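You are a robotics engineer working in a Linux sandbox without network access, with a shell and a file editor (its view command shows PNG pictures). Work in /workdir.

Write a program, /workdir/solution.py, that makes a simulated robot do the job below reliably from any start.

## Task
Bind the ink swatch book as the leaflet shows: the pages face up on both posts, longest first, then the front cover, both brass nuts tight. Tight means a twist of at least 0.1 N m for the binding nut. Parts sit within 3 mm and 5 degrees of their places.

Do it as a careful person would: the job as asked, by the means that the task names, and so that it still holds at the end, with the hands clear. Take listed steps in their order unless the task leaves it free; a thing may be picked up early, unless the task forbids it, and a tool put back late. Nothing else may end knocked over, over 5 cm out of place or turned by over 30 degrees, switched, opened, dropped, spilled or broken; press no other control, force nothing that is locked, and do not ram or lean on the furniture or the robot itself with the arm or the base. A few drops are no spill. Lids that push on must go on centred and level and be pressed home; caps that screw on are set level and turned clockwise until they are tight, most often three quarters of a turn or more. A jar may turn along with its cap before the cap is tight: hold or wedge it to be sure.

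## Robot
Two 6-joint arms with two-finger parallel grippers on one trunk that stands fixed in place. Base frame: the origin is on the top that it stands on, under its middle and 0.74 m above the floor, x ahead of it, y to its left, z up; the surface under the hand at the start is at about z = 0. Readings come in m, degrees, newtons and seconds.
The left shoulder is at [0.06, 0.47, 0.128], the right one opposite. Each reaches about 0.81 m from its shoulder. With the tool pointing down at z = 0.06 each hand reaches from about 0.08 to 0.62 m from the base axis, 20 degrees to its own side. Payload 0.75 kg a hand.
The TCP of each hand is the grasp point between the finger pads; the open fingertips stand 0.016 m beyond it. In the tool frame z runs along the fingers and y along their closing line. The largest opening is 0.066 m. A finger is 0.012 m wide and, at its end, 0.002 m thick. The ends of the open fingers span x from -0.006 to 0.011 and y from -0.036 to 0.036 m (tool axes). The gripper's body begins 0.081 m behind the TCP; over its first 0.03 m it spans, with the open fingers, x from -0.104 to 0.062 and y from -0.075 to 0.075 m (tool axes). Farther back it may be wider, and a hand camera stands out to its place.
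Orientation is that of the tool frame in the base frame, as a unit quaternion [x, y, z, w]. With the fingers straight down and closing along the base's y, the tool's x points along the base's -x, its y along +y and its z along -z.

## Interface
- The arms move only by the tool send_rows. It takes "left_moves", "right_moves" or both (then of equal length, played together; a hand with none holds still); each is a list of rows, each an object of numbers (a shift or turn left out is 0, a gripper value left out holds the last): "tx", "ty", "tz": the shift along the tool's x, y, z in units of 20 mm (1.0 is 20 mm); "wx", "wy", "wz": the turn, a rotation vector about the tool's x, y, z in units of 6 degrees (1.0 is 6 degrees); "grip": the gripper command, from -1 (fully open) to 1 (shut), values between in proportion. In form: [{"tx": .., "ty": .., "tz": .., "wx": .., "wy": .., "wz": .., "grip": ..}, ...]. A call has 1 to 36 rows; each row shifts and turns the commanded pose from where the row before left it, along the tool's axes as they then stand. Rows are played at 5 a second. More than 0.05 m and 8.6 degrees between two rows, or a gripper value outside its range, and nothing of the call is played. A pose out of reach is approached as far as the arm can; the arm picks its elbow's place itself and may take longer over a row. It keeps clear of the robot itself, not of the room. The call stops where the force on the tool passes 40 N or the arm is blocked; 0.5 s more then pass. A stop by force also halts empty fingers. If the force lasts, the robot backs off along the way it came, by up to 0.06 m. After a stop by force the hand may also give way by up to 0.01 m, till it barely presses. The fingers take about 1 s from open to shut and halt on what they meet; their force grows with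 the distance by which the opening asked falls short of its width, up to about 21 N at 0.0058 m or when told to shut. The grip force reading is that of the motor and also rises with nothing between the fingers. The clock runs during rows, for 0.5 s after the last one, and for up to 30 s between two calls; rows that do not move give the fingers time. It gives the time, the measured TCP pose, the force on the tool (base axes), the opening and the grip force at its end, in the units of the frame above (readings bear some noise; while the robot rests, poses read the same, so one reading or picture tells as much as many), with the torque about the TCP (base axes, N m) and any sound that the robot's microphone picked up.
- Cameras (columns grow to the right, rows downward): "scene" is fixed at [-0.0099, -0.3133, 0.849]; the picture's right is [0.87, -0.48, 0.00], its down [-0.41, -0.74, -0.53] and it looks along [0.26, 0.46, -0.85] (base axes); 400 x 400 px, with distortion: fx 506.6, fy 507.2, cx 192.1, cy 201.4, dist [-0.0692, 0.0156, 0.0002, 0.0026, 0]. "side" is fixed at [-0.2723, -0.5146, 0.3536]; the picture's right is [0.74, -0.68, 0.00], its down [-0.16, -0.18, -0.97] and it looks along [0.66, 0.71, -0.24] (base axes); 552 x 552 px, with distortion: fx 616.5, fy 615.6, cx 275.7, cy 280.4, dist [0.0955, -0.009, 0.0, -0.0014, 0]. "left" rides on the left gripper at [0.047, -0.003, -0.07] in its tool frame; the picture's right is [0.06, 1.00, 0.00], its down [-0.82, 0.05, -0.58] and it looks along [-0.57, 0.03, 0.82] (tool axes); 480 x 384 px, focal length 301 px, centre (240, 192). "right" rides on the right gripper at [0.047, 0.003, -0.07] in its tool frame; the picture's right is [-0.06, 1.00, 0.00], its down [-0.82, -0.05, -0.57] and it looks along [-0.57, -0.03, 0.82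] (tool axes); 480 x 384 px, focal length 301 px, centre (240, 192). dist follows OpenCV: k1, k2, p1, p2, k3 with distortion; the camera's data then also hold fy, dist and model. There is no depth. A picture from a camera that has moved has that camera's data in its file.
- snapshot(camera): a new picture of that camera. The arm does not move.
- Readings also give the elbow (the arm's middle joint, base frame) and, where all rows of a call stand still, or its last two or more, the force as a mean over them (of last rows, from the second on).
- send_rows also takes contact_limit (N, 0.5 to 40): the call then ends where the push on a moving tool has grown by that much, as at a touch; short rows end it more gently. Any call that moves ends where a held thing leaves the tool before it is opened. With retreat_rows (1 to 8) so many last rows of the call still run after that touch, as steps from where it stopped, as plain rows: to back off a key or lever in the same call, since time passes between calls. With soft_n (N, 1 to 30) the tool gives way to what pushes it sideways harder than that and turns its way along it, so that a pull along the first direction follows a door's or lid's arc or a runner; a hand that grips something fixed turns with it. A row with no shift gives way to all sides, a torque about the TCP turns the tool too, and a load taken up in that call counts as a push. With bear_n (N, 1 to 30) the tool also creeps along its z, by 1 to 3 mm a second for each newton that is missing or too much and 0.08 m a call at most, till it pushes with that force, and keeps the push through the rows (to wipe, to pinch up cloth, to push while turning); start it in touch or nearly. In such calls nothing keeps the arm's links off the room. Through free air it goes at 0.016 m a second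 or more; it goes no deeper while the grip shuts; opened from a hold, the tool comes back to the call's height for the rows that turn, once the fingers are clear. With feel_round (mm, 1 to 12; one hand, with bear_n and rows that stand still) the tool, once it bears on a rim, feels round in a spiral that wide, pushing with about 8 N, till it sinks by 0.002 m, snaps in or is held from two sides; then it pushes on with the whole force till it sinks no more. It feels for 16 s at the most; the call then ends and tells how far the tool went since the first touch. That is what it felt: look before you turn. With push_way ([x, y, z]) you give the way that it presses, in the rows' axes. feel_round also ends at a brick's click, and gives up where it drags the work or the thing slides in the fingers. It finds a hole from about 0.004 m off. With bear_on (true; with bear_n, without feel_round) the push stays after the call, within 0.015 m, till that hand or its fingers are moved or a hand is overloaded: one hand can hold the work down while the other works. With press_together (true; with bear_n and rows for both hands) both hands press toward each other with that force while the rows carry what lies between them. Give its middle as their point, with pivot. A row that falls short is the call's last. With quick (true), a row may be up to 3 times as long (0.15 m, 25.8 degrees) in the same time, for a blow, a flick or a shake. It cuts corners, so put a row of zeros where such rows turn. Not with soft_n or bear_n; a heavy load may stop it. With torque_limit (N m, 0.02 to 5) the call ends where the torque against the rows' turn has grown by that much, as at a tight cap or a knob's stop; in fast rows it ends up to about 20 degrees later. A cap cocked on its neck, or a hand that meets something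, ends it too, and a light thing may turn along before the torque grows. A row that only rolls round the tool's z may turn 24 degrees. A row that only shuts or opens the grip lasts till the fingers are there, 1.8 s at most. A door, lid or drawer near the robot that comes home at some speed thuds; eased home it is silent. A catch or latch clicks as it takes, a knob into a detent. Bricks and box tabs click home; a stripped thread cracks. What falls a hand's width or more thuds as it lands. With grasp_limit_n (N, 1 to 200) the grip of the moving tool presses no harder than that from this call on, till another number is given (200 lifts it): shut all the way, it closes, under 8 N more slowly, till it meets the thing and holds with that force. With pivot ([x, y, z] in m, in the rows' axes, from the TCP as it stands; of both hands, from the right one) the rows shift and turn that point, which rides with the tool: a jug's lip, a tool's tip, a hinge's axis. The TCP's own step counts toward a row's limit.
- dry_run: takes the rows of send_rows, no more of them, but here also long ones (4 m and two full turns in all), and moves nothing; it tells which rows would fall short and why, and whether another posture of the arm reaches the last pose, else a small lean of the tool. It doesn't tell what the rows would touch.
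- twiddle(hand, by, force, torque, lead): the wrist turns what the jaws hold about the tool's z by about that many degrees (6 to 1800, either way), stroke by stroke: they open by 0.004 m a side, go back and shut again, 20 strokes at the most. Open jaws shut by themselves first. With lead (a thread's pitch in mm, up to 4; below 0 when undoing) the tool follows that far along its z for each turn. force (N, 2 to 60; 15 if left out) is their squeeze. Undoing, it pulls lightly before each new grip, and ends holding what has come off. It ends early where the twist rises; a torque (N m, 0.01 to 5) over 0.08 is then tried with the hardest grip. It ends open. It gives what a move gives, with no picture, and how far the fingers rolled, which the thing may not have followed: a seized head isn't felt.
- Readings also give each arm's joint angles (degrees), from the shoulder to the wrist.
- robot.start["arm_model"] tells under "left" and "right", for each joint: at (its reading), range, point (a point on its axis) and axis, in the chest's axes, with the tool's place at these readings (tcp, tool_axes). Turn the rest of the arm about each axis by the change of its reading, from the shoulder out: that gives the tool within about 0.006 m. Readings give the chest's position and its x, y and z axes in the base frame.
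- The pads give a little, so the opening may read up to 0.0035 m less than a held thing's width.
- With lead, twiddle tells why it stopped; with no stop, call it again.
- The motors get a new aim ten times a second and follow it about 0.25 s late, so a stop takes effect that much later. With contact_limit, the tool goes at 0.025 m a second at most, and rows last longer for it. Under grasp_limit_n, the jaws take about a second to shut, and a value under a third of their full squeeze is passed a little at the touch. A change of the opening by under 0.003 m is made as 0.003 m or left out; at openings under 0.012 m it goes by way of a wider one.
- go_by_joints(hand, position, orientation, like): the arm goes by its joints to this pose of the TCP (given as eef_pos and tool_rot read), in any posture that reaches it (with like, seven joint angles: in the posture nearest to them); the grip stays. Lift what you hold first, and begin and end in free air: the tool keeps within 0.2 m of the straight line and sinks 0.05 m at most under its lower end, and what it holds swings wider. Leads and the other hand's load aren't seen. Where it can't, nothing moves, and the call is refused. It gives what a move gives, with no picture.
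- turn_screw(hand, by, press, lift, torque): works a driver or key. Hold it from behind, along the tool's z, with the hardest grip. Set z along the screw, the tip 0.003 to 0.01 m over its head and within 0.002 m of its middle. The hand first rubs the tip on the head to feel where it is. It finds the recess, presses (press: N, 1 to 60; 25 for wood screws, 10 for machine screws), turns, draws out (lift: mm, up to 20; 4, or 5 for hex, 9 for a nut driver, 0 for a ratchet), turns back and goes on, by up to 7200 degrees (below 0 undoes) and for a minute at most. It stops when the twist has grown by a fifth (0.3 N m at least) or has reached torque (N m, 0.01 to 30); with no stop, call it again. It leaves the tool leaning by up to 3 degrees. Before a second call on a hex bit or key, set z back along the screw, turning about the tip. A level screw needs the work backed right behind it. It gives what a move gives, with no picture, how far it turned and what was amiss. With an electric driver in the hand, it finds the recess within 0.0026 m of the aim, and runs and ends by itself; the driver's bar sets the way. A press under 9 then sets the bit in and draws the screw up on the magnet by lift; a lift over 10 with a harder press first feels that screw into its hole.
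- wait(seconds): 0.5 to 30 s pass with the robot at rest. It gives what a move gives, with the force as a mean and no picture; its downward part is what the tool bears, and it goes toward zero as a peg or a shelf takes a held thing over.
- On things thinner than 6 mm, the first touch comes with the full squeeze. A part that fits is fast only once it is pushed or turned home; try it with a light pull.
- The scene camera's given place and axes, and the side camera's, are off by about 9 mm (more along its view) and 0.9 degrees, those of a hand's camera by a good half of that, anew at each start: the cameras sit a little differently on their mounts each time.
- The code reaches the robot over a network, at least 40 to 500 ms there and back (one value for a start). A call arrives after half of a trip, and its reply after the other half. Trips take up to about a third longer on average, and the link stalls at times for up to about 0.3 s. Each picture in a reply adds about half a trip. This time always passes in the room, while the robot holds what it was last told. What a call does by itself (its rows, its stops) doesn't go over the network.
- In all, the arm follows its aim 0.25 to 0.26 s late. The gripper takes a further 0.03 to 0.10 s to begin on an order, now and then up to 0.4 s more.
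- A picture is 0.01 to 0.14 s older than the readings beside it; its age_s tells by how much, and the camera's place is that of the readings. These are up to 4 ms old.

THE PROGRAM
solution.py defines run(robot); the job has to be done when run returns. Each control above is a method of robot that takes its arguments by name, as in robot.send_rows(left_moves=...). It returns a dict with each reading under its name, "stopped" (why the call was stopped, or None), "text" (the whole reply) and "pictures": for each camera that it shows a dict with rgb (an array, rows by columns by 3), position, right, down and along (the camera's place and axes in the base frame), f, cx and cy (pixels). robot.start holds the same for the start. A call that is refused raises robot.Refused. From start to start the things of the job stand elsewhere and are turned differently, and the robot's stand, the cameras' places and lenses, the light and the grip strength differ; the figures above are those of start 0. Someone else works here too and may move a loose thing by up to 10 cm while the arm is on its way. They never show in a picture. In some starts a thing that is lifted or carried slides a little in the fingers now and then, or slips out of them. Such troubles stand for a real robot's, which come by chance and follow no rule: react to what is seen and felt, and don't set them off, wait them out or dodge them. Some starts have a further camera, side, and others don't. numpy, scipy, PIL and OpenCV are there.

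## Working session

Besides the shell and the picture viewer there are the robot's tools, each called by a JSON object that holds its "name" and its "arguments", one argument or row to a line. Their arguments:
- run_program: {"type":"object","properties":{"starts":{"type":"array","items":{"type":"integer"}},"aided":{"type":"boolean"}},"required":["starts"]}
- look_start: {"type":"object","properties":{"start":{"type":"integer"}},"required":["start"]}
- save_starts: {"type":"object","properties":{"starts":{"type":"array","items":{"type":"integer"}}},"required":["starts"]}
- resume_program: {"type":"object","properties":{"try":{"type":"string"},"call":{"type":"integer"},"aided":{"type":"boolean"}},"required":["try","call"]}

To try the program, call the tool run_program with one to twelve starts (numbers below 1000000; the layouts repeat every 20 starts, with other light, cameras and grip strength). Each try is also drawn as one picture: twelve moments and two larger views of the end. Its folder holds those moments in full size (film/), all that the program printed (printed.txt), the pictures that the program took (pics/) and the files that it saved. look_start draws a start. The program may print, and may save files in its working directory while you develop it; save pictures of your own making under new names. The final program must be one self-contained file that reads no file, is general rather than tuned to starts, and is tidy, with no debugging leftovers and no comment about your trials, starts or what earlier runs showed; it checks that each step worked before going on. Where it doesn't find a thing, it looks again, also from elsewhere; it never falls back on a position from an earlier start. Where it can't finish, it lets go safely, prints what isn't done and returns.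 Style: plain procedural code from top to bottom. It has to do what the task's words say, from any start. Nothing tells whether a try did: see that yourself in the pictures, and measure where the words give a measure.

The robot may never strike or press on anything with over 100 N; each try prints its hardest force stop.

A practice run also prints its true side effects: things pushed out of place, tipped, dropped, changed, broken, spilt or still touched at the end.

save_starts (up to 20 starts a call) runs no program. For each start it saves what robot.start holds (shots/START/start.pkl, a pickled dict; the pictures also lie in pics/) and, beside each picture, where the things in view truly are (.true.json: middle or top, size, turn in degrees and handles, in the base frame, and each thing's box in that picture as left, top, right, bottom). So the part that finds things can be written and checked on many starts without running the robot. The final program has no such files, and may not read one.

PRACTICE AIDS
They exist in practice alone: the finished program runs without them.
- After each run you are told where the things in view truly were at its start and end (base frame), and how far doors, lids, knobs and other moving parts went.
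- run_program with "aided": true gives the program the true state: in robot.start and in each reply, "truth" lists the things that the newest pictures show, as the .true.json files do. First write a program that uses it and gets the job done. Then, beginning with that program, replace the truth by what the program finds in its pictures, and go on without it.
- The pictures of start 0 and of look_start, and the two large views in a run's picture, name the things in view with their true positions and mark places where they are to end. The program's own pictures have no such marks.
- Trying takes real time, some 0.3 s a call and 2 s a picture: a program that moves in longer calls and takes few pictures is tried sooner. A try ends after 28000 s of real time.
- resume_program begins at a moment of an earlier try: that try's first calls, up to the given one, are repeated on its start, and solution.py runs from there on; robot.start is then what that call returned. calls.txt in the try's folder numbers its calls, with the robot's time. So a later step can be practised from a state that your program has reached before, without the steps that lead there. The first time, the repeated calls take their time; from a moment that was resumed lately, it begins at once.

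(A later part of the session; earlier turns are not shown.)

```bash
cd /workdir && cat src/c_arm.py src/d_look.py
```

```text
# ---------------------------------------------------------------- the arms
# The readings come from the motors. Each arm learns from its own pictures of the board how
# they relate to the truth: where the book lies, the joints' offsets, the camera's seat.

DOUBT = np.r_[[50 * MM] * 2, 3 * MM, [0.3 * DEG] * 2, 15 * DEG,
              0.1 * DEG, [1.5 * DEG] * 2, [3 * DEG] * 3,
              [4 * MM] * 3, [0.6 * DEG] * 3,
              [1 * DEG] * 2, [3 * DEG] * 2]
FRICTION = np.array([0.25, 0.45, 0.3, 0, 0, 0]) * DEG


def read_pose(reply, hand):
    matrix = pose(reply[hand + "_eef_pos"])
    matrix[:3, :3] = Rotation.from_quat(reply[hand + "_tool_rot"]).as_matrix()
    return matrix


def camera_of(picture):
    return from_axes(picture["position"], picture["right"], picture["down"], picture["along"])


def make_arm(robot, hand):
    start = robot.start
    model = start["arm_model"][hand]
    chest = np.array(start["chest position"])
    axes = np.array(model["axis"])[JOINTS]
    tool = read_pose(start, hand)
    arm = {"robot": robot, "hand": hand, "side": 1 if hand == "left" else -1,
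           "zero": np.array(model["at"])[JOINTS] * DEG,
           "range": np.array(model["range"])[JOINTS] * DEG,
           "points": np.array(model["point"])[JOINTS] + chest,
           "axes": axes / norm(axes, axis=1, keepdims=True),
           "tool": from_axes(model["tcp"] + chest, *model["tool_axes"]),
           "seat": inv(tool) @ camera_of(start["pictures"][hand]),
           "command": tool, "book": np.eye(4), "errors": np.zeros(len(DOUBT)),
           "doubt": DOUBT.copy(), "trim": np.eye(4), "fixes": [], "way": np.zeros(6),
           "parked": False}
    note_reply(arm, start)
    return arm


def forward(arm, joints):
    """The tool's pose and its Jacobian, in the base frame."""
    chain = np.eye(4)
    points, axes = [], []
    for point, axis, angle in zip(arm["points"], arm["axes"], joints - arm["zero"]):
        points.append(apply(chain, point))
        axes.append(chain[:3, :3] @ axis)
        link = pose(turn=axis * angle)
        link[:3, 3] = point - link[:3, :3] @ point
        chain = chain @ link
    tool = chain @ arm["tool"]
    return tool, np.r_[np.cross(axes, tool[:3, 3] - np.array(points)).T, np.array(axes).T]


def solve_joints(arm, target, joints, place=None):
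    """Joints near the given ones that bring the tool to target, and the distance left."""
    joints = joints.copy()
    for _ in range(40):
        tool, jacobian = forward(arm, joints)
        miss = difference(place(arm, joints) if place else tool, target)
        miss = np.r_[tool[:3, :3] @ miss[:3], tool[:3, :3] @ miss[3:]]
        if norm(miss) < 1e-5:
            break
        step = np.linalg.solve(jacobian.T @ jacobian + 1e-5 * np.eye(6), jacobian.T @ miss)
        joints += step / max(1, abs(step).max() / 0.3)
        joints[2] = max(joints[2], arm["range"][2, 0])
    return joints, norm(miss)


def modelled_tool(arm, joints, errors):
    levers = forward(arm, joints)[1][2, 1:5]
    true_joints = joints + errors[6:12] + np.r_[0, errors[18:] * levers, 0]
    return inv(arm["book"] @ pose(errors[:3], errors[3:6])) @ forward(arm, true_joints)[0]


def tool_at(arm, joints=None):
    """Where the tool truly is in the book's frame, now or at the given readings."""
    return modelled_tool(arm, arm["joints"] if joints is None else joints, arm["errors"]) @ arm["trim"]


def camera_seat(arm, errors=None):
    errors = arm["errors"] if errors is None else errors
    return pose(errors[12:15], errors[15:18]) @ arm["seat"]


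def camera_at(arm):
    return tool_at(arm) @ camera_seat(arm)


def anchor(arm, camera):
    """Make the arm's model agree with a measured pose of its camera."""
    arm["trim"] = inv(modelled_tool(arm, arm["joints"], arm["errors"])) @ camera @ inv(camera_seat(arm))


def learn(arm, camera):
    arm["fixes"].append((arm["joints"], camera))
    estimate_errors(arm)


def estimate_errors(arm):
    """Fit the arm's errors to all measured poses of its camera."""
    def misses(scaled):
        errors = scaled * arm["doubt"]
        seat = camera_seat(arm, errors)
        rows = [difference(modelled_tool(arm, joints, errors) @ seat, seen) / spread_of(0.5, 0.5, 0.15, 0.15)
                for joints, seen in arm["fixes"]]
        return np.r_[np.ravel(rows), scaled]

    arm["errors"] = least_squares(misses, arm["errors"] / arm["doubt"], max_nfev=5).x * arm["doubt"]
    arm["trim"] = np.eye(4)


def note_reply(arm, reply):
    hand = arm["hand"]
    rough = np.array(reply[hand + "_joint angles"])[JOINTS] * DEG
    arm["joints"] = solve_joints(arm, read_pose(reply, hand), rough)[0]
    arm["gap"] = reply[hand + "_finger_gap"]
    arm["reply"] = reply


def play(arm, commands, **options):
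    """Play commanded poses (base frame), one a row. Returns why it was stopped, if it was."""
    grip = options.pop("grip", None)
    for first in range(0, len(commands), 36):
        rows = []
        for command in commands[first:first + 36]:
            step = difference(arm["command"], command) / np.repeat([20 * MM, 6 * DEG], 3)
            rows.append(dict(zip(("tx", "ty", "tz", "wx", "wy", "wz"), step.tolist())))
            if grip is not None:
                rows[-1]["grip"] = float(grip)
            arm["command"] = command
        reply = arm["robot"].send_rows(**{arm["hand"] + "_moves": rows}, **options)
        note_reply(arm, reply)
        if reply["stopped"]:
            arm["command"] = read_pose(reply, arm["hand"])
            return reply["stopped"]
    return None


def posture_for(arm, target):
    """The joints for a pose of the tool, or None where it is out of easy reach."""
    joints = np.array([0, 0, 90, 0, 70, 0]) * DEG
    toward = apply(arm["book"], target[:3, 3]) - arm["points"][0]
    ahead = forward(arm, joints)[0][:3, 3] - arm["points"][0]
    joints[0] = (np.arctan2(toward[1], toward[0]) - np.arctan2(ahead[1], ahead[0])) * arm["axes"][0, 2]
    joints[5] = difference(tool_at(arm, joints), target)[5] * arm["axes"][5] @ arm["tool"][:3, 2]
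    joints, miss = solve_joints(arm, target, joints, tool_at)
    joints = (joints + np.pi) % (2 * np.pi) - np.pi
    room = np.minimum(joints - arm["range"][:, 0], arm["range"][:, 1] - joints)
    return joints if miss < MM and room.min() > 4 * DEG and joints[2] > 25 * DEG and joints[4] > 10 * DEG else None


def move(arm, target, stride=20 * MM, **options):
    """Bring the tool straight to a pose, leading each joint by what its friction holds back."""
    start, joints = tool_at(arm), arm["joints"]
    step = difference(start, target)
    count = int(np.ceil(max(norm(step[:3]) / stride, norm(step[3:]) / (4.5 * DEG), 1e-6)))
    sag = solve_joints(arm, arm["command"], joints)[0] - joints - arm["way"] * FRICTION
    commands = []
    for share in np.arange(1, count + 1) / count:
        ahead = solve_joints(arm, between(start, target, share ** 2 * (3 - 2 * share)), joints, tool_at)[0]
        arm["way"] = np.clip(arm["way"] + (ahead - joints) / (0.1 * DEG), -1, 1)
        joints = ahead
        commands.append(forward(arm, joints + sag + arm["way"] * FRICTION)[0])
    return play(arm, commands + commands[-1:], **options)


def step_down(arm, goal, height):
    """Move to this height over the goal, taking out most of what the tool is off sideways."""
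    target = between(tool_at(arm), goal, 0.7)
    target[2, 3] = goal[2, 3] + height
    return move(arm, target, 5 * MM)


def set_grip(arm, gap, force=200):
    play(arm, [arm["command"]], grip=1 - 2 * gap / OPEN, grasp_limit_n=force)


def make_view(picture, rgb):
    return {"layers": np.dstack([rgb, line_layer(rgb)]).astype(np.float32), "f": picture["f"],
            "centre": np.array([picture["cx"], picture["cy"]]) - 0.5,
            "free": np.ones(rgb.shape[:2], np.uint8), "picture": picture}


def take_view(arm):
    """A new picture from the hand's camera, with the fingers blanked out."""
    picture = arm["robot"].snapshot(camera=arm["hand"])["pictures"][arm["hand"]]
    view = make_view(picture, picture["rgb"].astype(np.float32))
    outline = np.array([(9.7, 0, 17), (9.7, 3, 17), (-3, 0, 17), (-26, 6, -45), (22, 6, -45),
                        (22, 30, -45), (-26, 30, -45)]) * MM + (0, arm["gap"] / 2 - MM, 0)
    for side in (1, -1):
        view = hide(view, apply(inv(camera_seat(arm)), outline * (1, side, 1)))
    return view


# ---------------------------------------------------------------- getting about

TRAVEL_HEIGHT = 70 * MM


def raised(place, height):
    return pose((0, 0, height)) @ place


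def rise(arm):
    here = tool_at(arm)
    if here[2, 3] < TRAVEL_HEIGHT - 8 * MM:
        move(arm, raised(here, TRAVEL_HEIGHT - here[2, 3]), 10 * MM)


def travel(arm, target):
    """Go to a pose by way of a height that clears the posts."""
    rise(arm)
    above = raised(target, max(0, TRAVEL_HEIGHT - target[2, 3]))
    stops = [above] if target[2, 3] >= TRAVEL_HEIGHT else [above, target]
    joints = posture_for(arm, above)
    if joints is not None and abs(joints[5] - arm["joints"][5]) > 120 * DEG:
        halfway = tool_at(arm, (joints + arm["joints"]) / 2)
        halfway[:3, 3] = (tool_at(arm)[:3, 3] + above[:3, 3]) / 2
        stops.insert(0, halfway)
    for stop in stops:
        if move(arm, stop):
            raise Unfinished(f"the {arm['hand']} arm was stopped on its way")


def park(arm):
    if not arm["parked"]:
        side = arm["side"]
        travel(arm, inv(arm["book"]) @ tool_down((0.30, 0.42 * side, 0.2), -90 * DEG * side, 20 * DEG))
        arm["parked"] = True


def facing(arm):
    """The heading along the book that points away from the arm's shoulder."""
    return 0 if arm["side"] > 0 else np.pi


def first_in_reach(arm, targets):
    return next((target for target in targets if posture_for(arm, target) is not None), None)


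def call_up(arms, arm):
    """Give this arm the room to itself, and let it learn its errors if it has not yet."""
    for other in arms:
        if other is not arm:
            park(other)
    arm["parked"] = False
    if not arm["fixes"]:
        calibrate(arm)


# ---------------------------------------------------------------- finding the book

def camera_from_jig(arm, view, radius, turn):
    """The camera's pose in the book's frame, from the jig around the back cover; None if unseen."""
    camera = camera_at(arm)
    spread = spread_of(10, 10, 3, 5)
    for _, guess in search_model(view, camera, MODELS["jig"], 0.0, (82 * MM, 0), radius,
                                 np.arange(-turn, turn + 1, 3) * DEG):
        placed, _, jig = fit_model(view, inv(camera) @ guess, MODELS["jig"], spread)
        for reach in (8, 4):
            placed, _, board = fit_model(view, placed, MODELS["board"], spread, reach)
        dprint(arm['hand'], 'jig', jig.sum(), round(jig.mean(), 2), board.sum(), round(board.mean(), 2), difference(camera, inv(placed)) / U6)
        if jig.sum() >= 16 and jig.mean() > 0.7 and board.sum() > 40 and board.mean() > 0.4:
            return inv(placed)
    return None


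def find_book(arms):
    """Find the book with the left hand's camera and give both arms its rough place."""
    left, right = arms
    park(right)
    for x, y in ((0.30, 0.12), (0.27, 0.02), (0.30, 0.24), (0.22, 0.12)):
        left["book"] = yawed((x, y + 0.08, BOARD_TOP), -90 * DEG)
        travel(left, tool_down((0.08, 0, 0.23), 0, 30 * DEG))
        camera = camera_from_jig(left, take_view(left), 0.2, 45)
        if camera is not None:
            book = left["book"] @ camera_at(left) @ inv(camera)
            left["book"] = yawed((book[0, 3], book[1, 3], BOARD_TOP), yaw_of(book))
            learn(left, camera)
            calibrate(left)
            right["book"] = left["book"] @ pose(left["errors"][:3], left["errors"][3:6])
            return
    raise Unfinished("the back cover was not found")


def calibrate(arm):
    """Look at the jig from several postures, then find the fingertips in those pictures."""
    side = arm["side"]
    pictures = []
    for x, y, z, swing, lean in ((0, 0, 130, 0, 30), (30, 20, 90, 35, 20), (30, 20, 90, 80, 0),
                                 (0, 0, 100, 130, 5), (0, 0, 80, 60, 30), (-20, 0, 80, 0, 5),
                                 (-30, 0, 75, 0, 25)):
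        target = first_in_reach(arm, [tool_down(np.array([82 + side * (x - back), y, z]) * MM,
                                                facing(arm) - side * swing * DEG, lean * DEG)
                                      for back in (15, 40, 65, 90, 115)])
        if target is not None:
            travel(arm, target)
            view = take_view(arm)
            pictures.append(view["picture"]["rgb"])
            camera = camera_from_jig(arm, view, 50 * MM, 12)
            if camera is not None:
                learn(arm, camera)
    if len(arm["fixes"]) < 3:
        raise Unfinished(f"the {arm['hand']} hand could not see the back cover well")
    blend = make_view(view["picture"], np.mean(pictures, axis=0, dtype=np.float32))
    placed = inv(camera_seat(arm))
    for reach in (16, 5):
        placed, _, matched = fit_model(blend, placed, fingers_model(arm["gap"]), spread_of(3, 3, 0.4, 0.4), reach)
    dprint('fingers', round(matched.mean(), 2), (placed @ camera_seat(arm))[:3, 3] / MM, turn_of(placed @ camera_seat(arm)) / DEG)
    if matched.mean() > 0.6:
        arm["seat"] = inv(placed)
        arm["errors"][12:18] = 0
        arm["doubt"][12:18] = spread_of(0.15, 0.15, 0.2, 0.2)
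        estimate_errors(arm)
    e = arm['errors']; dprint('ERR off', e[6:12] / DEG, 'seat', e[12:15] * 1e3, e[15:18] / DEG, 'sag', e[18:] / DEG)


def take_bearings(arm, view):
    """Correct the arm's idea of its place by the board's grid. Returns whether the grid was seen."""
    camera = camera_at(arm)
    placed, _, matched = fit_model(view, inv(camera), MODELS["board"], spread_of(3, 3, 0.5, 0.5), 9)
    miss = difference(tool_at(arm), inv(placed) @ inv(camera_seat(arm)))
    dprint('    grid', matched.sum(), round(matched.mean(), 2), miss / U6); dlog('fit', T=placed, model='board')
    if matched.sum() < 9 or matched.mean() < 0.45 or norm(miss[:3]) > 5 * MM:
        return False
    anchor(arm, inv(placed))
    return True


# ---------------------------------------------------------------- finding the parts

def model_of(name, placed):
    """A part's model for a view of it. A nut's wall hides its top rim on the side facing the camera."""
    model = MODELS[name].copy()
    if name == "nut":
        toward = inv(placed)[:3, 3] - model[:, :3]
        facing_rim = (norm(model[:, :2], axis=1) > 5 * MM) & ((toward * model[:, 6:9]).sum(axis=1) < 0)
        model[facing_rim, 2] = -NUT_WALL
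    return model


def middle_of(name, place):
    return apply(place, (SHEETS.get(name, 0) / 2 * MM, 0, 0))


def sight(arm, view, name, guess, spread, reach=12):
    """The pose of a part that lies near the guess, or None."""
    if name == "nut":
        guess, spread = pose(guess[:3, 3]), np.r_[spread[:3], [0.3 * DEG] * 3]
    camera = camera_at(arm)
    placed = inv(camera) @ guess
    for radius in (reach, 4):
        placed, pieces, matched = fit_model(view, placed, model_of(name, placed), spread, radius)
    crosswise = matched[abs(pieces[:, 6]) > 0.5 * MM]
    dprint('    see', name, matched.sum(), round(matched.mean(), 2), crosswise.sum(), len(crosswise), difference(guess, camera @ placed) / U6); dlog('fit', T=placed, model=name)
    if (matched.sum() < 0.35 * len(MODELS[name]) or matched.mean() < (0.68 if name == "nut" else 0.55)
            or crosswise.sum() < max(7, 0.5 * len(crosswise))):
        return None
    return camera @ placed


def search(arm, view, name, middle, radius, yaws):
    """The poses at which this part shows within radius of middle, the clearest first."""
    camera = camera_at(arm)
    found = []
    for score, guess in search_model(view, camera, MODELS[name], middle[2], middle, radius,
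                                     [0.0] if name == "nut" else yaws):
        if score > 0.25 and all(norm(middle_of(name, guess) - middle_of(name, other)) > 20 * MM for other in found):
            dprint('   score', round(score, 2))
            place = sight(arm, view, name, guess, spread_of(5, 5, 2, 4), 8)
            if place is not None and (name == "nut" or sheet_name(view, inv(camera) @ place) == name):
                _, y, z = middle_of(name, place)
                if y < LEAFLET_FOOT and -15 * MM < z < TRAVEL_HEIGHT:
                    found.append(place)
    return found


def look_from_above(arms, spot):
    """A picture of the board around this spot, and the arm that took it; None if none reaches."""
    for arm in sorted(arms, key=lambda arm: arm["parked"]):
        target = first_in_reach(arm, [tool_down(spot + (-back * arm["side"], 0, 0.19), facing(arm), lean * DEG)
                                      for back, lean in ((0.06, 33), (0.12, 45))])
        if target is not None:
            call_up(arms, arm)
            travel(arm, target)
            return arm, take_view(arm)
    return None, None


def look_around(arms, name, seen, wanted):
    """Look over the board until the part shows; note the other wanted parts on the way."""
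    last = middle_of(name, seen.pop(name)) if name in seen else np.array([1.0, 0, 0])
    near = [(290, 60), (80, 90), (-130, 60)]
    far = [(x, y) for x in (-230, -30, 180, 390) for y in (-60, 140)]
    for group in (near, far):
        for spot in sorted((np.array([x, y, 9]) * MM for x, y in group), key=lambda spot: norm(spot - last)):
            arm, view = look_from_above(arms, spot)
            for other in wanted if view else ():
                if other not in seen:
                    for place in search(arm, view, other, spot, 0.14, np.arange(0, 360, 4) * DEG):
                        if other != "nut" or norm(HOLES * MM - place[:2, 3], axis=1).min() > 13 * MM:
                            seen.setdefault(other, place)
                            dprint('FOUND', other, place[:3, 3] / MM, yaw_of(place) / DEG, tilt_of(place) / DEG)
            if name in seen:
                return
    raise Unfinished(f"the {name} was not found")
```

```bash
cd /workdir && cat src/e_sheets.py src/f_nuts.py src/dev.py
```

```text
# ---------------------------------------------------------------- the sheets

SHEET_FORCE = 14
PINCH = np.array([3.5, 0, 10.5]) * MM


def grip_on_sheet(name, heading, lean):
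    """The tool's pose in a sheet's frame: across its long edges, a little short of its middle."""
    along = (SHEETS[name] / 2 - 8 * np.cos(heading)) * MM
    return tool_down((along, 0, -SHEET_THICKNESS / 2), heading, lean) @ pose(-PINCH)


def choose_grip(arms, name, place):
    """An arm and a grip that reach both the sheet and the posts."""
    for turn, lean in ((0, 25), (0, 10), (np.pi, 10), (np.pi, 0)):
        choices = []
        for arm in arms:
            grip = grip_on_sheet(name, facing(arm) + turn, lean * DEG)
            postures = [posture_for(arm, raised(at @ grip, height))
                        for at in (place, np.eye(4)) for height in (0, TRAVEL_HEIGHT)]
            if all(joints is not None for joints in postures):
                bend = min(joints[2] for joints in postures) + (10 * DEG if arm["side"] > 0 else 0)
                choices.append((bend, arm, grip))
        if choices:
            return max(choices, key=lambda choice: choice[0])[1:]
    raise Unfinished(f"the {name} sheet is out of reach")


def approach(arm, name, place, grip):
    """Bring the open fingers around a part, looking on the way. Returns its pose, or None if it is gone."""
    travel(arm, raised(place @ grip, 45 * MM))
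    found = search(arm, take_view(arm), name, middle_of(name, place), 25 * MM,
                   yaw_of(place) + np.arange(-12, 13, 3) * DEG)
    if not found:
        return None
    place = found[0]
    for height in (18, 8, 3, 0):
        step_down(arm, place @ grip, height * MM)
        if height in (18, 3):
            place = sight(arm, take_view(arm), name, place, spread_of(3, 3, 2, 2))
            if place is None:
                return None
    for _ in range(4):
        miss = tool_at(arm)[:3, 3] - (place @ grip)[:3, 3]
        dprint('  grasp miss', miss / MM)
        if abs(miss[2]) < MM and norm(miss[:2]) < 2 * MM:
            break
        step_down(arm, place @ grip, 0.3 * miss[2])
    return place


def in_hand(arm, view, name, held):
    """The held part's pose in the tool's frame, seen anew; None if it is no longer there."""
    guess = tool_at(arm) @ held
    place = sight(arm, view, name, guess, spread_of(3, 3, 3, 3))
    if place is None:
        found = search(arm, view, name, middle_of(name, guess), 20 * MM,
                       yaw_of(guess) + np.arange(-9, 10, 3) * DEG)
        place = found[0] if found else None
    return None if place is None else inv(tool_at(arm)) @ place


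def track(arm, name, held):
    """Look at the board and the held part. Returns the part's pose in the tool's frame, or None."""
    view = take_view(arm)
    held = in_hand(arm, view, name, held)
    if held is not None:
        low, high = MODELS[name].min(axis=0) - 2 * MM, MODELS[name].max(axis=0) + 2 * MM
        depth = NUT_HEIGHT if name == "nut" else SHEET_THICKNESS
        corners = [(x, y, z) for x in (low[0], high[0]) for y in (low[1], high[1]) for z in (0, -depth)]
        take_bearings(arm, hide(view, apply(inv(camera_seat(arm)) @ held, corners)))
    return held


def hole_offsets(place):
    """Where a sheet's holes are, counted from the feet of the posts."""
    holes = np.c_[HOLES * MM, (0, 0)]
    return apply(place, holes) - holes


def thread_sheet(arm, name, held, seat):
    """Lower the held sheet over both posts to just above its seat. Returns whether it got there."""
    gate = POST_TOP + SHEET_THICKNESS + 2 * MM
    for attempt in range(8):
        travel(arm, pose((0, 0, gate + 14 * MM)) @ inv(held))
        for height in (8, 4, 0, None):
            held = track(arm, name, held)
            if held is None:
                return False
            offsets = hole_offsets(tool_at(arm) @ held)
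            dprint('  holes', offsets.ravel() / MM, arm['reply'][arm['hand'] + '_ft_force'])
            if height is not None:
                step_down(arm, inv(held), gate + height * MM)
        if norm(offsets[:, :2], axis=1).max() > (0.9 + 0.05 * attempt) * MM:
            continue
        release = seat + 6.5 * MM
        for height in np.linspace(gate, release, int((gate - release) / (4.5 * MM)) + 2)[1:]:
            step_down(arm, inv(held), height)
            held = track(arm, name, held)
            if held is None:
                return False
            offsets = hole_offsets(tool_at(arm) @ held)
            dprint('  down', round(height / MM, 1), offsets.ravel() / MM, arm['reply'][arm['hand'] + '_ft_force'])
            if offsets[:, 2].max() > height + 3.5 * MM:
                break
        if offsets[:, 2].max() < POST_TOP and norm(offsets[:, :2], axis=1).max() < 2.5 * MM:
            return True
    return False


def is_seated(place, seat):
    offsets = hole_offsets(place)
    return (norm(offsets[:, :2], axis=1).max() < 2.5 * MM and abs(offsets[:, 2] - seat).max() < 4 * MM
            and tilt_of(place) < 4 * DEG)


def bind_sheet(arms, name, seen):
    """Put one sheet on the posts and see that it lies there."""
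    order = list(SHEETS)
    seat = (order.index(name) + 2) * SHEET_THICKNESS
    for _ in range(6):
        if name not in seen:
            look_around(arms, name, seen, order[order.index(name):])
        arm, grip = choose_grip(arms, name, seen[name])
        dprint('=====', name, arm['hand'])
        call_up(arms, arm)
        place = approach(arm, name, seen[name], grip)
        if place is None:
            look_around(arms, name, seen, [name])
            continue
        taken_at = tool_at(arm)
        set_grip(arm, 0, SHEET_FORCE)
        dprint('  gap', arm['gap'])
        if arm["gap"] > 45 * MM:
            rise(arm)
            held = in_hand(arm, take_view(arm), name, inv(taken_at) @ place)
            if (held is None or not thread_sheet(arm, name, held, seat)) and arm["gap"] > 45 * MM:
                dprint('  PUT BACK')
                travel(arm, raised(taken_at, 4 * MM))
        set_grip(arm, OPEN)
        rise(arm)
        view = take_view(arm)
        take_bearings(arm, view)
        place = sight(arm, view, name, pose((0, 0, seat)), spread_of(3, 4, 2, 2))
        if place is not None:
            dprint('  seated', is_seated(place, seat), hole_offsets(place).ravel() / MM, seat, tilt_of(place) / DEG)
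        if place is not None and is_seated(place, seat):
            return
        look_around(arms, name, seen, [name])
    raise Unfinished(f"the {name} sheet could not be put on the posts")


# ---------------------------------------------------------------- the nuts

NUT_OPENING = 40 * MM
NUT_SEAT = 8 * SHEET_THICKNESS + NUT_HEIGHT
TURNING_HEIGHT = NUT_SEAT + 8 * MM
WRIST_END = 155 * DEG
SNUG, TIGHT, TIGHT_ENOUGH = 0.07, 0.15, 0.11


def choose_nut_grip(arms, place, post):
    """An arm, and its upright grip on the nut, that reach both the nut and the post."""
    for arm in arms:
        grip = tool_down((0, 0, 5 * MM), facing(arm) - 20 * DEG * arm["side"], 0)
        if all(posture_for(arm, pose(at + (0, 0, height)) @ grip) is not None
               for at in (place[:3, 3], post + (0, 0, NUT_SEAT)) for height in (0, 50 * MM)):
            return arm, grip
    raise Unfinished("a nut is out of reach")


def lower_nut(arm, held, grip, post):
    """Slip the held nut over the post's tip. Returns whether it went on."""
    resting = post + (0, 0, POST_TOP + NUT_HEIGHT)
    upright = pose(resting - grip[:3, 3]) @ grip
    for _ in range(5):
        travel(arm, raised(upright @ pose(-held[:3, 3]), 15 * MM))
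        for height in (9, 5, 2, -1, -4, -4, "feel", None):
            held = track(arm, "nut", held)
            if held is None:
                return False
            offset = (tool_at(arm) @ held)[:3, 3] - resting
            dprint('  nut', height, offset / MM, held[:3, 3] / MM, arm['reply'][arm['hand'] + '_ft_force'])
            if offset[2] < -2.5 * MM and norm(offset[:2]) < 2 * MM:
                return True
            if height == "feel":
                play(arm, [arm["command"]] * 3, bear_n=6, feel_round=3)
                dprint('  felt', arm['reply']['stopped'])
            elif height is None or height < 0 and norm(offset[:2]) > 2.5 * MM:
                break
            else:
                step_down(arm, upright @ pose(-held[:3, 3]), height * MM)
    return False


def nut_on_post(arm, post, height):
    """Look at the post: the middle of the top of the nut on it, or None."""
    view = take_view(arm)
    take_bearings(arm, view)
    guess = pose(post + (0, 0, height))
    place = sight(arm, view, "nut", guess, spread_of(1, 3, 1, 1))
    for place in [place] if place is not None else search(arm, view, "nut", guess[:3, 3], 12 * MM, [0]):
        if norm(place[:2, 3] - post[:2]) < 3 * MM:
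            return place[:3, 3]
    return None


def roll(arm, angle, step, **options):
    """Turn the wrist alone, clockwise from above. Returns why it was stopped, if it was."""
    count = int(np.ceil(abs(angle) / step))
    return play(arm, [arm["command"] @ pose(turn=(0, 0, angle * (i + 1) / count)) for i in range(count)], **options)


def centre_on_nut(arm, post, height):
    """Bring the open fingers around the nut on the post. Returns the height of its top, or None."""
    top = nut_on_post(arm, post, height)
    for _ in range(3):
        here = tool_at(arm)
        target = tool_down((*post[:2], TURNING_HEIGHT), yaw_of(here), 0)
        miss = here[:3, 3] - target[:3, 3]
        dprint('   centre', miss / MM, None if top is None else top / MM)
        if norm(miss[:2]) < 1.7 * MM and abs(miss[2]) < 2 * MM:
            break
        step_down(arm, target, 0.3 * miss[2])
    return None if top is None else top[2]


def stroke(arm, post, height, angle, step, twist):
    """Grip the nut and turn it until it resists with this twist. Returns its height and whether it did."""
    if arm["joints"][5] - angle < -WRIST_END:
        roll(arm, arm["joints"][5] - WRIST_END, 23 * DEG)
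    height = centre_on_nut(arm, post, height) or height
    set_grip(arm, 0)
    if abs(arm["gap"] - 22.5 * MM) > 3 * MM:
        raise Unfinished("a nut is no longer on its post")
    start, wrist = arm["command"], arm["joints"][5]
    stopped = roll(arm, angle, step, torque_limit=twist)
    resisted = "torque" in str(stopped)
    dprint('  stroke', round(height / MM, 1), resisted, round(arm['joints'][5] / DEG), arm['gap'], arm['reply'][arm['hand'] + '_ft_force'], arm['reply'][arm['hand'] + '_torque'], (tool_at(arm)[:3, 3] - post) / MM)
    set_grip(arm, NUT_OPENING)
    if stopped:
        dprint('   stop:', stopped[:70])
        play(arm, [start @ pose(turn=(0, 0, wrist - arm["joints"][5]))] * 2)
    return height, resisted


def run_down(arm, post):
    """Spin the nut down the thread until it bears on the cover."""
    height = NUT_SEAT + 5 * MM
    for _ in range(18):
        height, resisted = stroke(arm, post, height, 300 * DEG, 20 * DEG, SNUG)
        if resisted and height < NUT_SEAT + 2.5 * MM:
            return
    raise Unfinished("a nut did not run down its thread")


def tighten(arm, post):
    """Short strokes until the nut holds against the full twist."""
    for twist in [TIGHT] * 6 + [TIGHT_ENOUGH] * 2:
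        if stroke(arm, post, NUT_SEAT, 30 * DEG, 5 * DEG, twist)[1]:
            return
    raise Unfinished("a nut did not come tight")


def go_to_nut(arm, post):
    """Come down around a nut that is on its post."""
    target = tool_down((*post[:2], TURNING_HEIGHT), facing(arm) - 20 * DEG * arm["side"], 0)
    travel(arm, raised(target, 25 * MM))
    set_grip(arm, NUT_OPENING)
    take_bearings(arm, take_view(arm))
    for height in (14, 6, 2):
        step_down(arm, target, height * MM)


def fit_nut(arms, post, seen):
    """Put a loose nut on the post and screw it tight. Returns the arm that did."""
    seen["nut"] = pose((82 * MM, 85 * MM, 0))
    for _ in range(6):
        look_around(arms, "nut", seen, ["nut"])
        arm, grip = choose_nut_grip(arms, seen["nut"], post)
        dprint('===== nut', arm['hand'])
        call_up(arms, arm)
        set_grip(arm, NUT_OPENING)
        place = approach(arm, "nut", seen["nut"], grip)
        if place is not None:
            taken_at = tool_at(arm)
            set_grip(arm, 0)
            dprint('  gap', arm['gap'])
            if arm["gap"] > 18 * MM:
                rise(arm)
                held = in_hand(arm, take_view(arm), "nut", inv(taken_at) @ place)
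                if held is not None and lower_nut(arm, held, grip, post):
                    set_grip(arm, NUT_OPENING)
                    if nut_on_post(arm, post, NUT_SEAT + 5 * MM) is not None:
                        run_down(arm, post)
                        tighten(arm, post)
                        return arm
                elif arm["gap"] > 18 * MM:
                    dprint('  PUT BACK')
                    travel(arm, raised(taken_at, 4 * MM))
            set_grip(arm, NUT_OPENING)
        rise(arm)
        set_grip(arm, OPEN)
    raise Unfinished("a nut could not be put on its post")
import pickle as _pickle, traceback as _tb, builtins as _b
LOG=[]
U6=np.repeat([MM,DEG],3)
_TXT=[]
def dprint(*a):
    _TXT.append('[%d] '%sum(e['kind']=='call' for e in LOG)+' '.join(str(x) for x in a))
class _Proxy:
    def __init__(s,r): s.r=r; s.start=r.start; s.Refused=r.Refused
    def __getattr__(s,n):
        f=getattr(s.r,n)
        def g(**k):
            r=f(**k); LOG.append(dict(kind='call',name=n,args=k,r=r)); return r
        return g
def dlog(kind,**k): LOG.append(dict(kind=kind,**k))
def print(*a):
    dprint('PRINT',*a); _b.print(*a)
_run=run
def run(robot):
    np.set_printoptions(precision=2,suppress=True,linewidth=200)
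    LOG.append(dict(kind='start',r=robot.start))
    try: _run(_Proxy(robot))
    except Exception: print(_tb.format_exc())
    finally:
        _pickle.dump(LOG,open('log.pkl','wb')); open('dev.txt','w').write('\n'.join(_TXT)+'\n')
```

```bash
cd /workdir && for s in 1 3 4 5 6; do echo "#### $s"; grep -v "score\|see \|grid" runs/021_start$s/dev.txt | grep -v "jig\|FOUND" | head -60 | cut -c1-150; done | head -230; cat film.py
```

```text
#### 1
[17] fingers 1.0 [ 0.88 -0.46  0.2 ] [-0.09 -0.54  0.34]
[17] ERR off [-0.   -0.34  0.29  2.34  0.82 -0.17] seat [0.05 0.04 0.02] [ 0.23 -0.12  0.  ] sag [-0.15 -0.38  0.22  0.39]
[19] ===== purple left
[28]   grasp miss [ 0.52 -0.23  0.53]
[29]   gap 0.0513
[34]   holes [-1.24 -0.32 53.2  -1.24 -0.26 53.22] [-0.4, -0.6, 0.0]
[36]   holes [-0.68  0.55 49.02 -0.68  1.2  49.06] [0.6, -0.2, 2.5]
[38]   holes [ 0.18  0.35 43.7   0.18  0.3  44.27] [-0.6, 0.3, 1.7]
[40]   holes [-0.15  0.93 40.26 -0.16  0.62 40.57] [1.3, 0.4, 1.8]
[44]   holes [ 1.05 -0.21 55.5   1.05  0.12 54.93] [-0.1, -0.2, 2.0]
[46]   holes [-0.06  0.82 47.93 -0.06  0.86 47.82] [-0.5, -0.3, 1.8]
[48]   holes [-0.92  0.83 44.43 -0.92  1.25 44.43] [0.9, 0.5, 1.9]
[50]   holes [ 0.15 -0.21 39.47  0.15 -0.28 39.76] [0.0, -1.2, 2.2]
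[52]   down 36.1 [-0.61 -0.17 36.14 -0.61 -0.32 36.16] [0.5, 0.7, 2.3]
[54]   down 32.1 [ 0.33  0.22 33.05  0.33  0.18 32.79] [1.1, -0.9, 2.2]
[56]   down 28.2 [-0.09 -0.76 27.24 -0.09 -0.81 27.26] [0.8, -0.6, 2.1]
[58]   down 24.3 [ 0.13 -0.83 24.37  0.13 -0.98 24.24] [0.0, -0.9, 1.6]
[60]   down 20.4 [ 0.57  0.13 20.12  0.57  0.04 20.4 ] [-0.1, -1.3, 2.6]
[62]   down 16.4 [-0.17  0.26 16.52 -0.17  0.09 16.59] [-0.6, -1.3, 1.7]
[64]   down 12.5 [-0.41 -0.03 13.25 -0.41  0.19 13.2 ] [-1.8, 0.7, 4.4]
[67]   seated True [-0.07 -0.28  7.14 -0.07 -0.19  7.18] 0.006 0.5435443718445543
[73] ===== blue left
[82]   grasp miss [ 0.74 -0.45  4.58]
[83]   grasp miss [ 0.74 -0.55  4.48]
[84]   grasp miss [ 0.65 -0.64  4.48]
[85]   grasp miss [ 0.65 -0.74  4.38]
[87]   gap 0.0512
[92]   holes [-0.42  1.52 54.47 -0.42  1.02 54.36] [-2.2, 2.5, 0.8]
[94]   holes [ 0.43  0.39 49.64  0.43  0.93 49.7 ] [0.1, -0.1, 1.9]
[96]   holes [ 0.22 -0.58 43.95  0.22 -0.18 43.87] [1.2, -0.2, 1.7]
[98]   holes [-0.11 -0.83 40.48 -0.11 -1.1  40.43] [0.8, -0.7, 1.5]
[102]   holes [-0.6   0.29 55.83 -0.6   0.28 55.49] [0.7, -0.6, 2.1]
[104]   holes [-1.99 -0.43 47.93 -1.99  0.52 47.58] [1.6, -0.6, 2.4]
[106]   holes [-0.23 -0.47 43.97 -0.23 -0.16 43.83] [0.3, -0.2, 1.3]
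[108]   holes [-0.37 -1.07 40.37 -0.37 -1.53 40.38] [1.0, -0.1, 1.7]
[112]   holes [ 0.16  0.9  56.15  0.15  1.43 55.67] [0.1, -0.3, 2.4]
[114]   holes [-1.49 -0.27 48.16 -1.49  0.6  47.63] [0.7, 0.3, 2.6]
[116]   holes [-0.78 -0.74 43.81 -0.78 -0.87 44.03] [-0.1, 0.1, 2.5]
[118]   holes [-1.63 -1.33 38.79 -1.63 -1.74 38.15] [-0.5, 0.6, 1.5]
[122]   holes [-0.89  0.4  54.5  -0.9   1.05 54.  ] [-0.2, 1.2, 1.4]
[124]   holes [-0.77 -0.64 48.98 -0.77 -0.17 48.93] [-0.4, -0.7, 2.6]
[126]   holes [-0.82  0.88 44.02 -0.82  1.21 43.99] [0.5, -0.4, 2.1]
[128]   holes [-0.48 -1.16 39.35 -0.48 -1.06 39.65] [0.6, -0.7, 2.3]
[132]   holes [-0.03  0.17 55.19 -0.04  0.22 54.46] [0.0, 0.6, 1.6]
[134]   holes [-0.18  0.34 49.37 -0.19  0.62 48.78] [0.2, -0.9, 2.4]
[136]   holes [-0.38  0.09 44.07 -0.39  0.42 44.3 ] [0.3, 0.8, 1.8]
[138]   holes [-1.86  0.61 40.15 -1.86  1.04 40.27] [0.0, -0.1, 1.8]
[142]   holes [-1.28 -1.52 54.18 -1.28 -1.1  53.83] [0.0, 0.4, 0.5]
[144]   holes [ 0.46 -0.03 49.19  0.45 -0.56 48.47] [-0.2, 0.4, 1.6]
[146]   holes [-0.05  0.73 44.16 -0.05  0.5  44.19] [-0.6, -0.8, 1.7]
[148]   holes [-0.58  0.54 40.47 -0.58  0.5  40.59] [0.0, -1.1, 2.3]
[150]   down 35.9 [-1.56 -0.21 34.85 -1.57  0.16 34.92] [-0.2, 0.4, 1.7]
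[152]   down 31.8 [-1.02 -0.61 32.05 -1.03 -0.22 31.3 ] [0.0, 2.2, 0.7]
[154]   down 27.8 [-0.17  0.22 28.36 -0.17  0.45 28.8 ] [0.5, -1.8, 2.2]
[156]   down 23.7 [ 0.76  1.06 27.93  0.75  1.13 28.75] [-3.1, 3.3, 10.7]
[175] ===== blue left
[185] ===== blue left
[195] ===== blue left
[205] ===== blue left
[215] ===== blue left
#### 3
[17] fingers 1.0 [ 0.92 -0.03  0.13] [ 0.01 -0.53  0.18]
[17] ERR off [-0.    0.04 -0.26  0.22 -1.82  6.34] seat [0.   0.04 0.01] [ 0.29 -0.02 -0.03] sag [-0.31 -0.18  0.3  -0.39]
[19] ===== purple left
[28]   grasp miss [-0.13  0.24 -0.09]
[29]   gap 0.0512
[34]   holes [-0.46 -1.23 55.33 -0.46 -1.47 55.52] [0.3, -0.8, 1.9]
[36]   holes [-0.02  1.96 47.83 -0.02  1.73 48.45] [0.0, -0.6, 0.9]
[38]   holes [ 0.32  0.15 44.34  0.32  0.   44.22] [0.0, -0.2, 1.3]
[40]   holes [ 0.6  -0.19 39.5   0.6   0.13 39.53] [0.3, 0.1, 2.5]
[42]   down 36.1 [-0.77  0.18 36.82 -0.77 -0.17 36.67] [0.4, 0.0, 0.8]
[44]   down 32.1 [-0.95 -0.88 32.96 -0.95 -0.88 32.52] [0.3, -0.1, 1.4]
[46]   down 28.2 [ 0.7   0.61 27.99  0.69  0.46 28.79] [-0.3, 0.4, 1.5]
[48]   down 24.3 [ 0.67  0.68 27.72  0.66  0.71 28.49] [-2.4, 2.6, 9.8]
[55] ===== purple left
[66] ===== purple left
[76] ===== purple left
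[86] ===== purple left
[96] ===== purple left
[106] PRINT Traceback (most recent call last):
  File "solution.py", line 1132, in run
    try: _run(_Proxy(robot))
         ~~~~^^^^^^^^^^^^^^^
  File "solution.py", line 1109, in run
    bind_sheet(arms, name, seen)
    ~~~~~~~~~~^^^^^^^^^^^^^^^^^^
  File "solution.py", line 924, in bind_sheet
    raise Unfinished(f"the {name} sheet could not be put on the posts")
<run_path>.Unfinished: the purple sheet could not be put on the posts

#### 4
[17] fingers 1.0 [ 0.1  -0.57  1.14] [-0.06  0.   -0.4 ]
[17] ERR off [ 0.    0.05  0.31 -0.55  1.41  1.15] seat [0.01 0.04 0.02] [ 0.19 -0.09 -0.01] sag [ 0.57 -0.16 -0.14 -0.15]
[19] ===== purple right
[34] fingers 1.0 [-0.06 -0.97  1.35] [-0.04  0.01  0.1 ]
[34] ERR off [-0.   -0.33 -0.3   2.23  0.43  1.31] seat [ 0.02 -0.02  0.04] [-0.08 -0.09  0.01] sag [-0.17 -0.09  0.16 -0.93]
[43]   grasp miss [-0.19 -0.56 -0.57]
[44]   gap 0.0515
[49]   holes [-0.85  1.39 55.58 -0.86  0.96 55.46] [0.3, -0.9, 1.8]
[51]   holes [ 0.1   0.53 46.26  0.1   0.   46.43] [-0.9, -0.9, 1.3]
[53]   holes [-0.21  0.03 45.24 -0.21 -0.23 45.25] [-0.1, 0.0, 1.6]
[55]   holes [-0.31  0.23 40.87 -0.31 -0.18 40.73] [1.7, 1.5, 0.9]
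[57]   down 36.1 [-1.09 -0.76 37.41 -1.09 -0.45 36.83] [-0.2, 0.9, 3.7]
[59]   down 32.1 [ 0.12 -0.42 31.48  0.12 -0.04 31.6 ] [0.8, 1.4, 1.7]
[61]   down 28.2 [ 0.23  1.14 27.99  0.23  1.02 27.81] [0.5, 1.7, 1.2]
[63]   down 24.3 [ 0.66  1.24 25.02  0.66  1.11 25.05] [0.7, 0.0, 1.1]
[65]   down 20.4 [ 0.42 -0.15 19.82  0.42 -0.14 19.85] [-0.6, -0.6, 1.3]
[67]   down 16.4 [ 0.15 -0.05 16.79  0.15 -0.11 16.92] [0.0, 1.0, 2.6]
[69]   down 12.5 [-0.33  0.02 13.6  -0.33  0.12 14.16] [-0.1, -0.1, 3.1]
[72]   seated True [-0.8  -0.37  7.27 -0.8  -0.3   6.85] 0.006 0.4477639669821181
[80] ===== blue left
[89]   grasp miss [ 0.06 -0.09 -1.28]
[90]   grasp miss [0.29 0.92 0.46]
[91]   gap 0.0512
[96]   holes [ 1.24  0.93 56.45  1.23  1.81 56.21] [0.2, -1.5, 2.7]
[98]   holes [ 0.3  -0.41 47.1   0.29  0.44 46.68] [0.2, -0.4, 1.1]
[100]   holes [-0.13 -0.   43.77 -0.13 -0.24 43.91] [0.3, -0.1, 2.6]
[102]   holes [-0.09  0.1  40.29 -0.09 -0.11 40.43] [0.1, -0.3, 1.8]
[104]   down 35.9 [ 0.61  0.69 36.96  0.61  0.47 37.23] [-0.7, -1.0, 2.3]
[106]   down 31.8 [ 0.97  0.69 36.67  0.97  0.74 37.32] [-2.0, 3.2, 9.9]
[110]   holes [ 0.8   0.33 55.7   0.8   0.6  55.78] [-1.2, 0.4, 1.2]
[112]   holes [ 0.88  0.3  49.02  0.88  0.45 49.32] [0.8, -0.4, 1.9]
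[114]   holes [-0.31 -0.9  43.91 -0.31 -0.79 44.16] [-0.8, -0.6, 3.2]
[116]   holes [-1.41 -0.52 38.46 -1.41 -0.77 38.28] [-1.7, -0.1, 2.2]
[120]   holes [ 0.78  1.21 57.44  0.77  1.56 58.06] [0.0, -0.5, 2.4]
[122]   holes [ 0.78  0.57 47.49  0.78  0.45 47.76] [0.1, 0.0, 2.6]
[124]   holes [-0.06 -1.03 43.13 -0.06 -0.98 43.22] [0.4, 1.7, 1.3]
[126]   holes [ 0.09 -1.12 40.53  0.09 -1.56 40.44] [-0.3, -0.1, 1.4]
[130]   holes [-1.12 -0.32 54.86 -1.12 -0.18 54.88] [0.4, 1.9, 0.9]
[132]   holes [ 0.21  0.46 48.52  0.21  0.37 48.36] [0.7, -0.3, 2.2]
[134]   holes [ 0.38  0.59 44.65  0.38  0.53 44.7 ] [1.5, -0.2, 1.7]
[136]   holes [-0.24 -0.9  39.65 -0.24 -0.83 39.63] [0.3, -1.1, 2.1]
[138]   down 35.9 [-0.07 -0.55 35.03 -0.07 -0.65 34.85] [0.3, 0.4, 1.7]
[140]   down 31.8 [ 0.62  0.02 32.85  0.62 -0.07 33.03] [0.3, -1.1, 0.8]
[142]   down 27.8 [ 0.82 -0.15 28.36  0.82 -0.26 28.95] [0.3, 0.5, 5.1]
[144]   down 23.7 [ 0.85  0.14 28.04  0.85  0.04 28.76] [-3.1, 5.3, 10.1]
[158] ===== blue left
[168] ===== blue left
[178] ===== blue left
[188] ===== blue left
[198] ===== blue left
[208] PRINT Traceback (most recent call last):
  File "solution.py", line 1132, in run
    try: _run(_Proxy(robot))
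         ~~~~^^^^^^^^^^^^^^^
  File "solution.py", line 1109, in run
    bind_sheet(arms, name, seen)
    ~~~~~~~~~~^^^^^^^^^^^^^^^^^^
  File "solution.py", line 924, in bind_sheet
    raise Unfinished(f"the {name} sheet could not be put on the posts")
<run_path>.Unfinished: the blue sheet could not be put on the posts
#### 5
[17] fingers 1.0 [ 0.45 -0.81  0.74] [-0.03 -0.29  0.12]
[17] ERR off [-0.   -0.18 -0.26  1.16 -1.14  2.16] seat [0.05 0.02 0.03] [ 0.15 -0.1  -0.01] sag [ 0.12 -0.26 -0.39 -0.21]
[19] ===== purple right
[34] fingers 1.0 [-0.42 -0.55  0.29] [-0.1   0.41 -0.38]
[34] ERR off [ 0.   -0.3   0.29 -2.17 -1.49  1.56] seat [0.02 0.03 0.01] [-0.09 -0.12  0.01] sag [-0.13 -0.17 -0.28  0.57]
[43]   grasp miss [-0.69  0.69  0.71]
[44]   gap 0.0517
[49]   holes [-0.18  2.71 56.34 -0.18  2.18 56.32] [0.5, 1.1, 1.3]
[51]   holes [ 0.8   0.08 45.4   0.8  -0.57 45.63] [1.1, 1.7, 1.0]
[53]   holes [ 0.66 -0.71 42.91  0.65 -0.99 43.67] [-0.7, -1.5, 0.3]
[55]   holes [-1.55  0.98 42.65 -1.55  1.3  42.02] [-0.1, 1.0, 1.8]
[59]   holes [-1.5   0.59 60.85 -1.5   0.41 60.06] [0.5, 1.5, 2.9]
[61]   holes [-1.32  1.15 47.95 -1.33  0.71 47.59] [-0.3, 1.1, 2.3]
[63]   holes [-1.02 -0.19 44.62 -1.02  0.05 44.42] [0.0, 0.1, 2.0]
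[65]   holes [-0.06  0.46 40.73 -0.06  0.28 40.66] [0.4, 1.0, 2.2]
[67]   down 36.1 [ 0.28  0.65 35.55  0.28  0.27 35.35] [0.5, 1.3, 1.6]
[69]   down 32.1 [ 1.05  0.47 30.45  1.05  0.7  30.99] [0.7, 1.3, 1.2]
[71]   down 28.2 [ 0.54  0.93 29.02  0.54  0.98 29.3 ] [0.9, 0.0, 2.0]
[73]   down 24.3 [-1.17  1.17 29.11 -1.17  0.94 28.34] [1.1, -2.7, 10.3]
[95] ===== purple left
[106] ===== purple left
[116] ===== purple left
[126] ===== purple left
[139] ===== purple left
[149] PRINT Traceback (most recent call last):
  File "solution.py", line 1132, in run
    try: _run(_Proxy(robot))
         ~~~~^^^^^^^^^^^^^^^
  File "solution.py", line 1109, in run
    bind_sheet(arms, name, seen)
    ~~~~~~~~~~^^^^^^^^^^^^^^^^^^
  File "solution.py", line 924, in bind_sheet
    raise Unfinished(f"the {name} sheet could not be put on the posts")
<run_path>.Unfinished: the purple sheet could not be put on the posts

#### 6
[17] fingers 1.0 [ 0.43 -0.67  0.77] [-0.09 -0.29  0.05]
[17] ERR off [ 0.    0.17  0.46 -3.27  1.86 -1.61] seat [0.04 0.02 0.02] [ 0.15 -0.12  0.01] sag [-0.01 -0.1   0.12  0.16]
[19] ===== purple left
[28]   grasp miss [ 0.46 -0.46 -0.85]
[29]   gap 0.0512
[34]   holes [-0.69  0.31 54.52 -0.69  0.19 54.61] [-0.3, -0.5, 1.5]
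[36]   holes [-1.   -0.12 48.03 -1.   -0.38 48.1 ] [0.3, -0.2, 2.4]
[38]   holes [-1.24 -1.43 43.2  -1.24 -1.11 43.14] [-0.3, 0.3, 1.4]
[40]   holes [-0.07  0.7  40.92 -0.07  0.5  40.92] [0.9, -0.1, 2.3]
[42]   down 36.1 [-0.2   1.23 36.81 -0.2   1.13 36.73] [-0.2, 0.2, 4.1]
[44]   down 32.1 [ 0.59  0.27 32.85  0.58  0.45 31.28] [0.6, -0.5, 2.4]
[46]   down 28.2 [ 0.81 -0.79 29.01  0.81 -0.75 28.72] [-0.5, -1.2, 2.4]
[48]   down 24.3 [ 0.96 -0.32 28.29  0.96 -0.39 28.62] [-1.8, 2.6, 8.9]
[73] PRINT Traceback (most recent call last):
  File "solution.py", line 1132, in run
    try: _run(_Proxy(robot))
         ~~~~^^^^^^^^^^^^^^^
  File "solution.py", line 1109, in run
    bind_sheet(arms, name, seen)
    ~~~~~~~~~~^^^^^^^^^^^^^^^^^^
  File "solution.py", line 923, in bind_sheet
    look_around(arms, name, seen, [name])
    ~~~~~~~~~~~^^^^^^^^^^^^^^^^^^^^^^^^^^
  File "solution.py", line 772, in look_around
    raise Unfinished(f"the {name} was not found")
<run_path>.Unfinished: the purple was not found

# usage: film.py run first last [cols scale]  -> snapshots with fits
exec(open('t2.py').read())
import sys
r,a,b=sys.argv[1],int(sys.argv[2]),int(sys.argv[3]); cols=int(sys.argv[4]) if len(sys.argv)>4 else 4; sc=float(sys.argv[5]) if len(sys.argv)>5 else 1
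L=pickle.load(open(f'runs/{r}/log.pkl','rb')); k=0; out=[]
for e in L:
    if e['kind']=='call':
        k+=1
        if e['name']=='snapshot' and a<=k<=b:
            p=list(e['r']['pictures'].values())[0]; out.append([k,make_view(p,p['rgb'].astype(np.float32)),{}])
    if e['kind']=='fit' and out and out[-1][0]==k and e['model']!='board':
        out[-1][2].setdefault(e['model'],(e['T'],model_of(e['model'],e['T'])))
sheet([draw(v,list(it.values()) if len(sys.argv)<7 else []) for k,v,it in out],cols,'v/a.png',sc,[k for k,_,_ in out])
```

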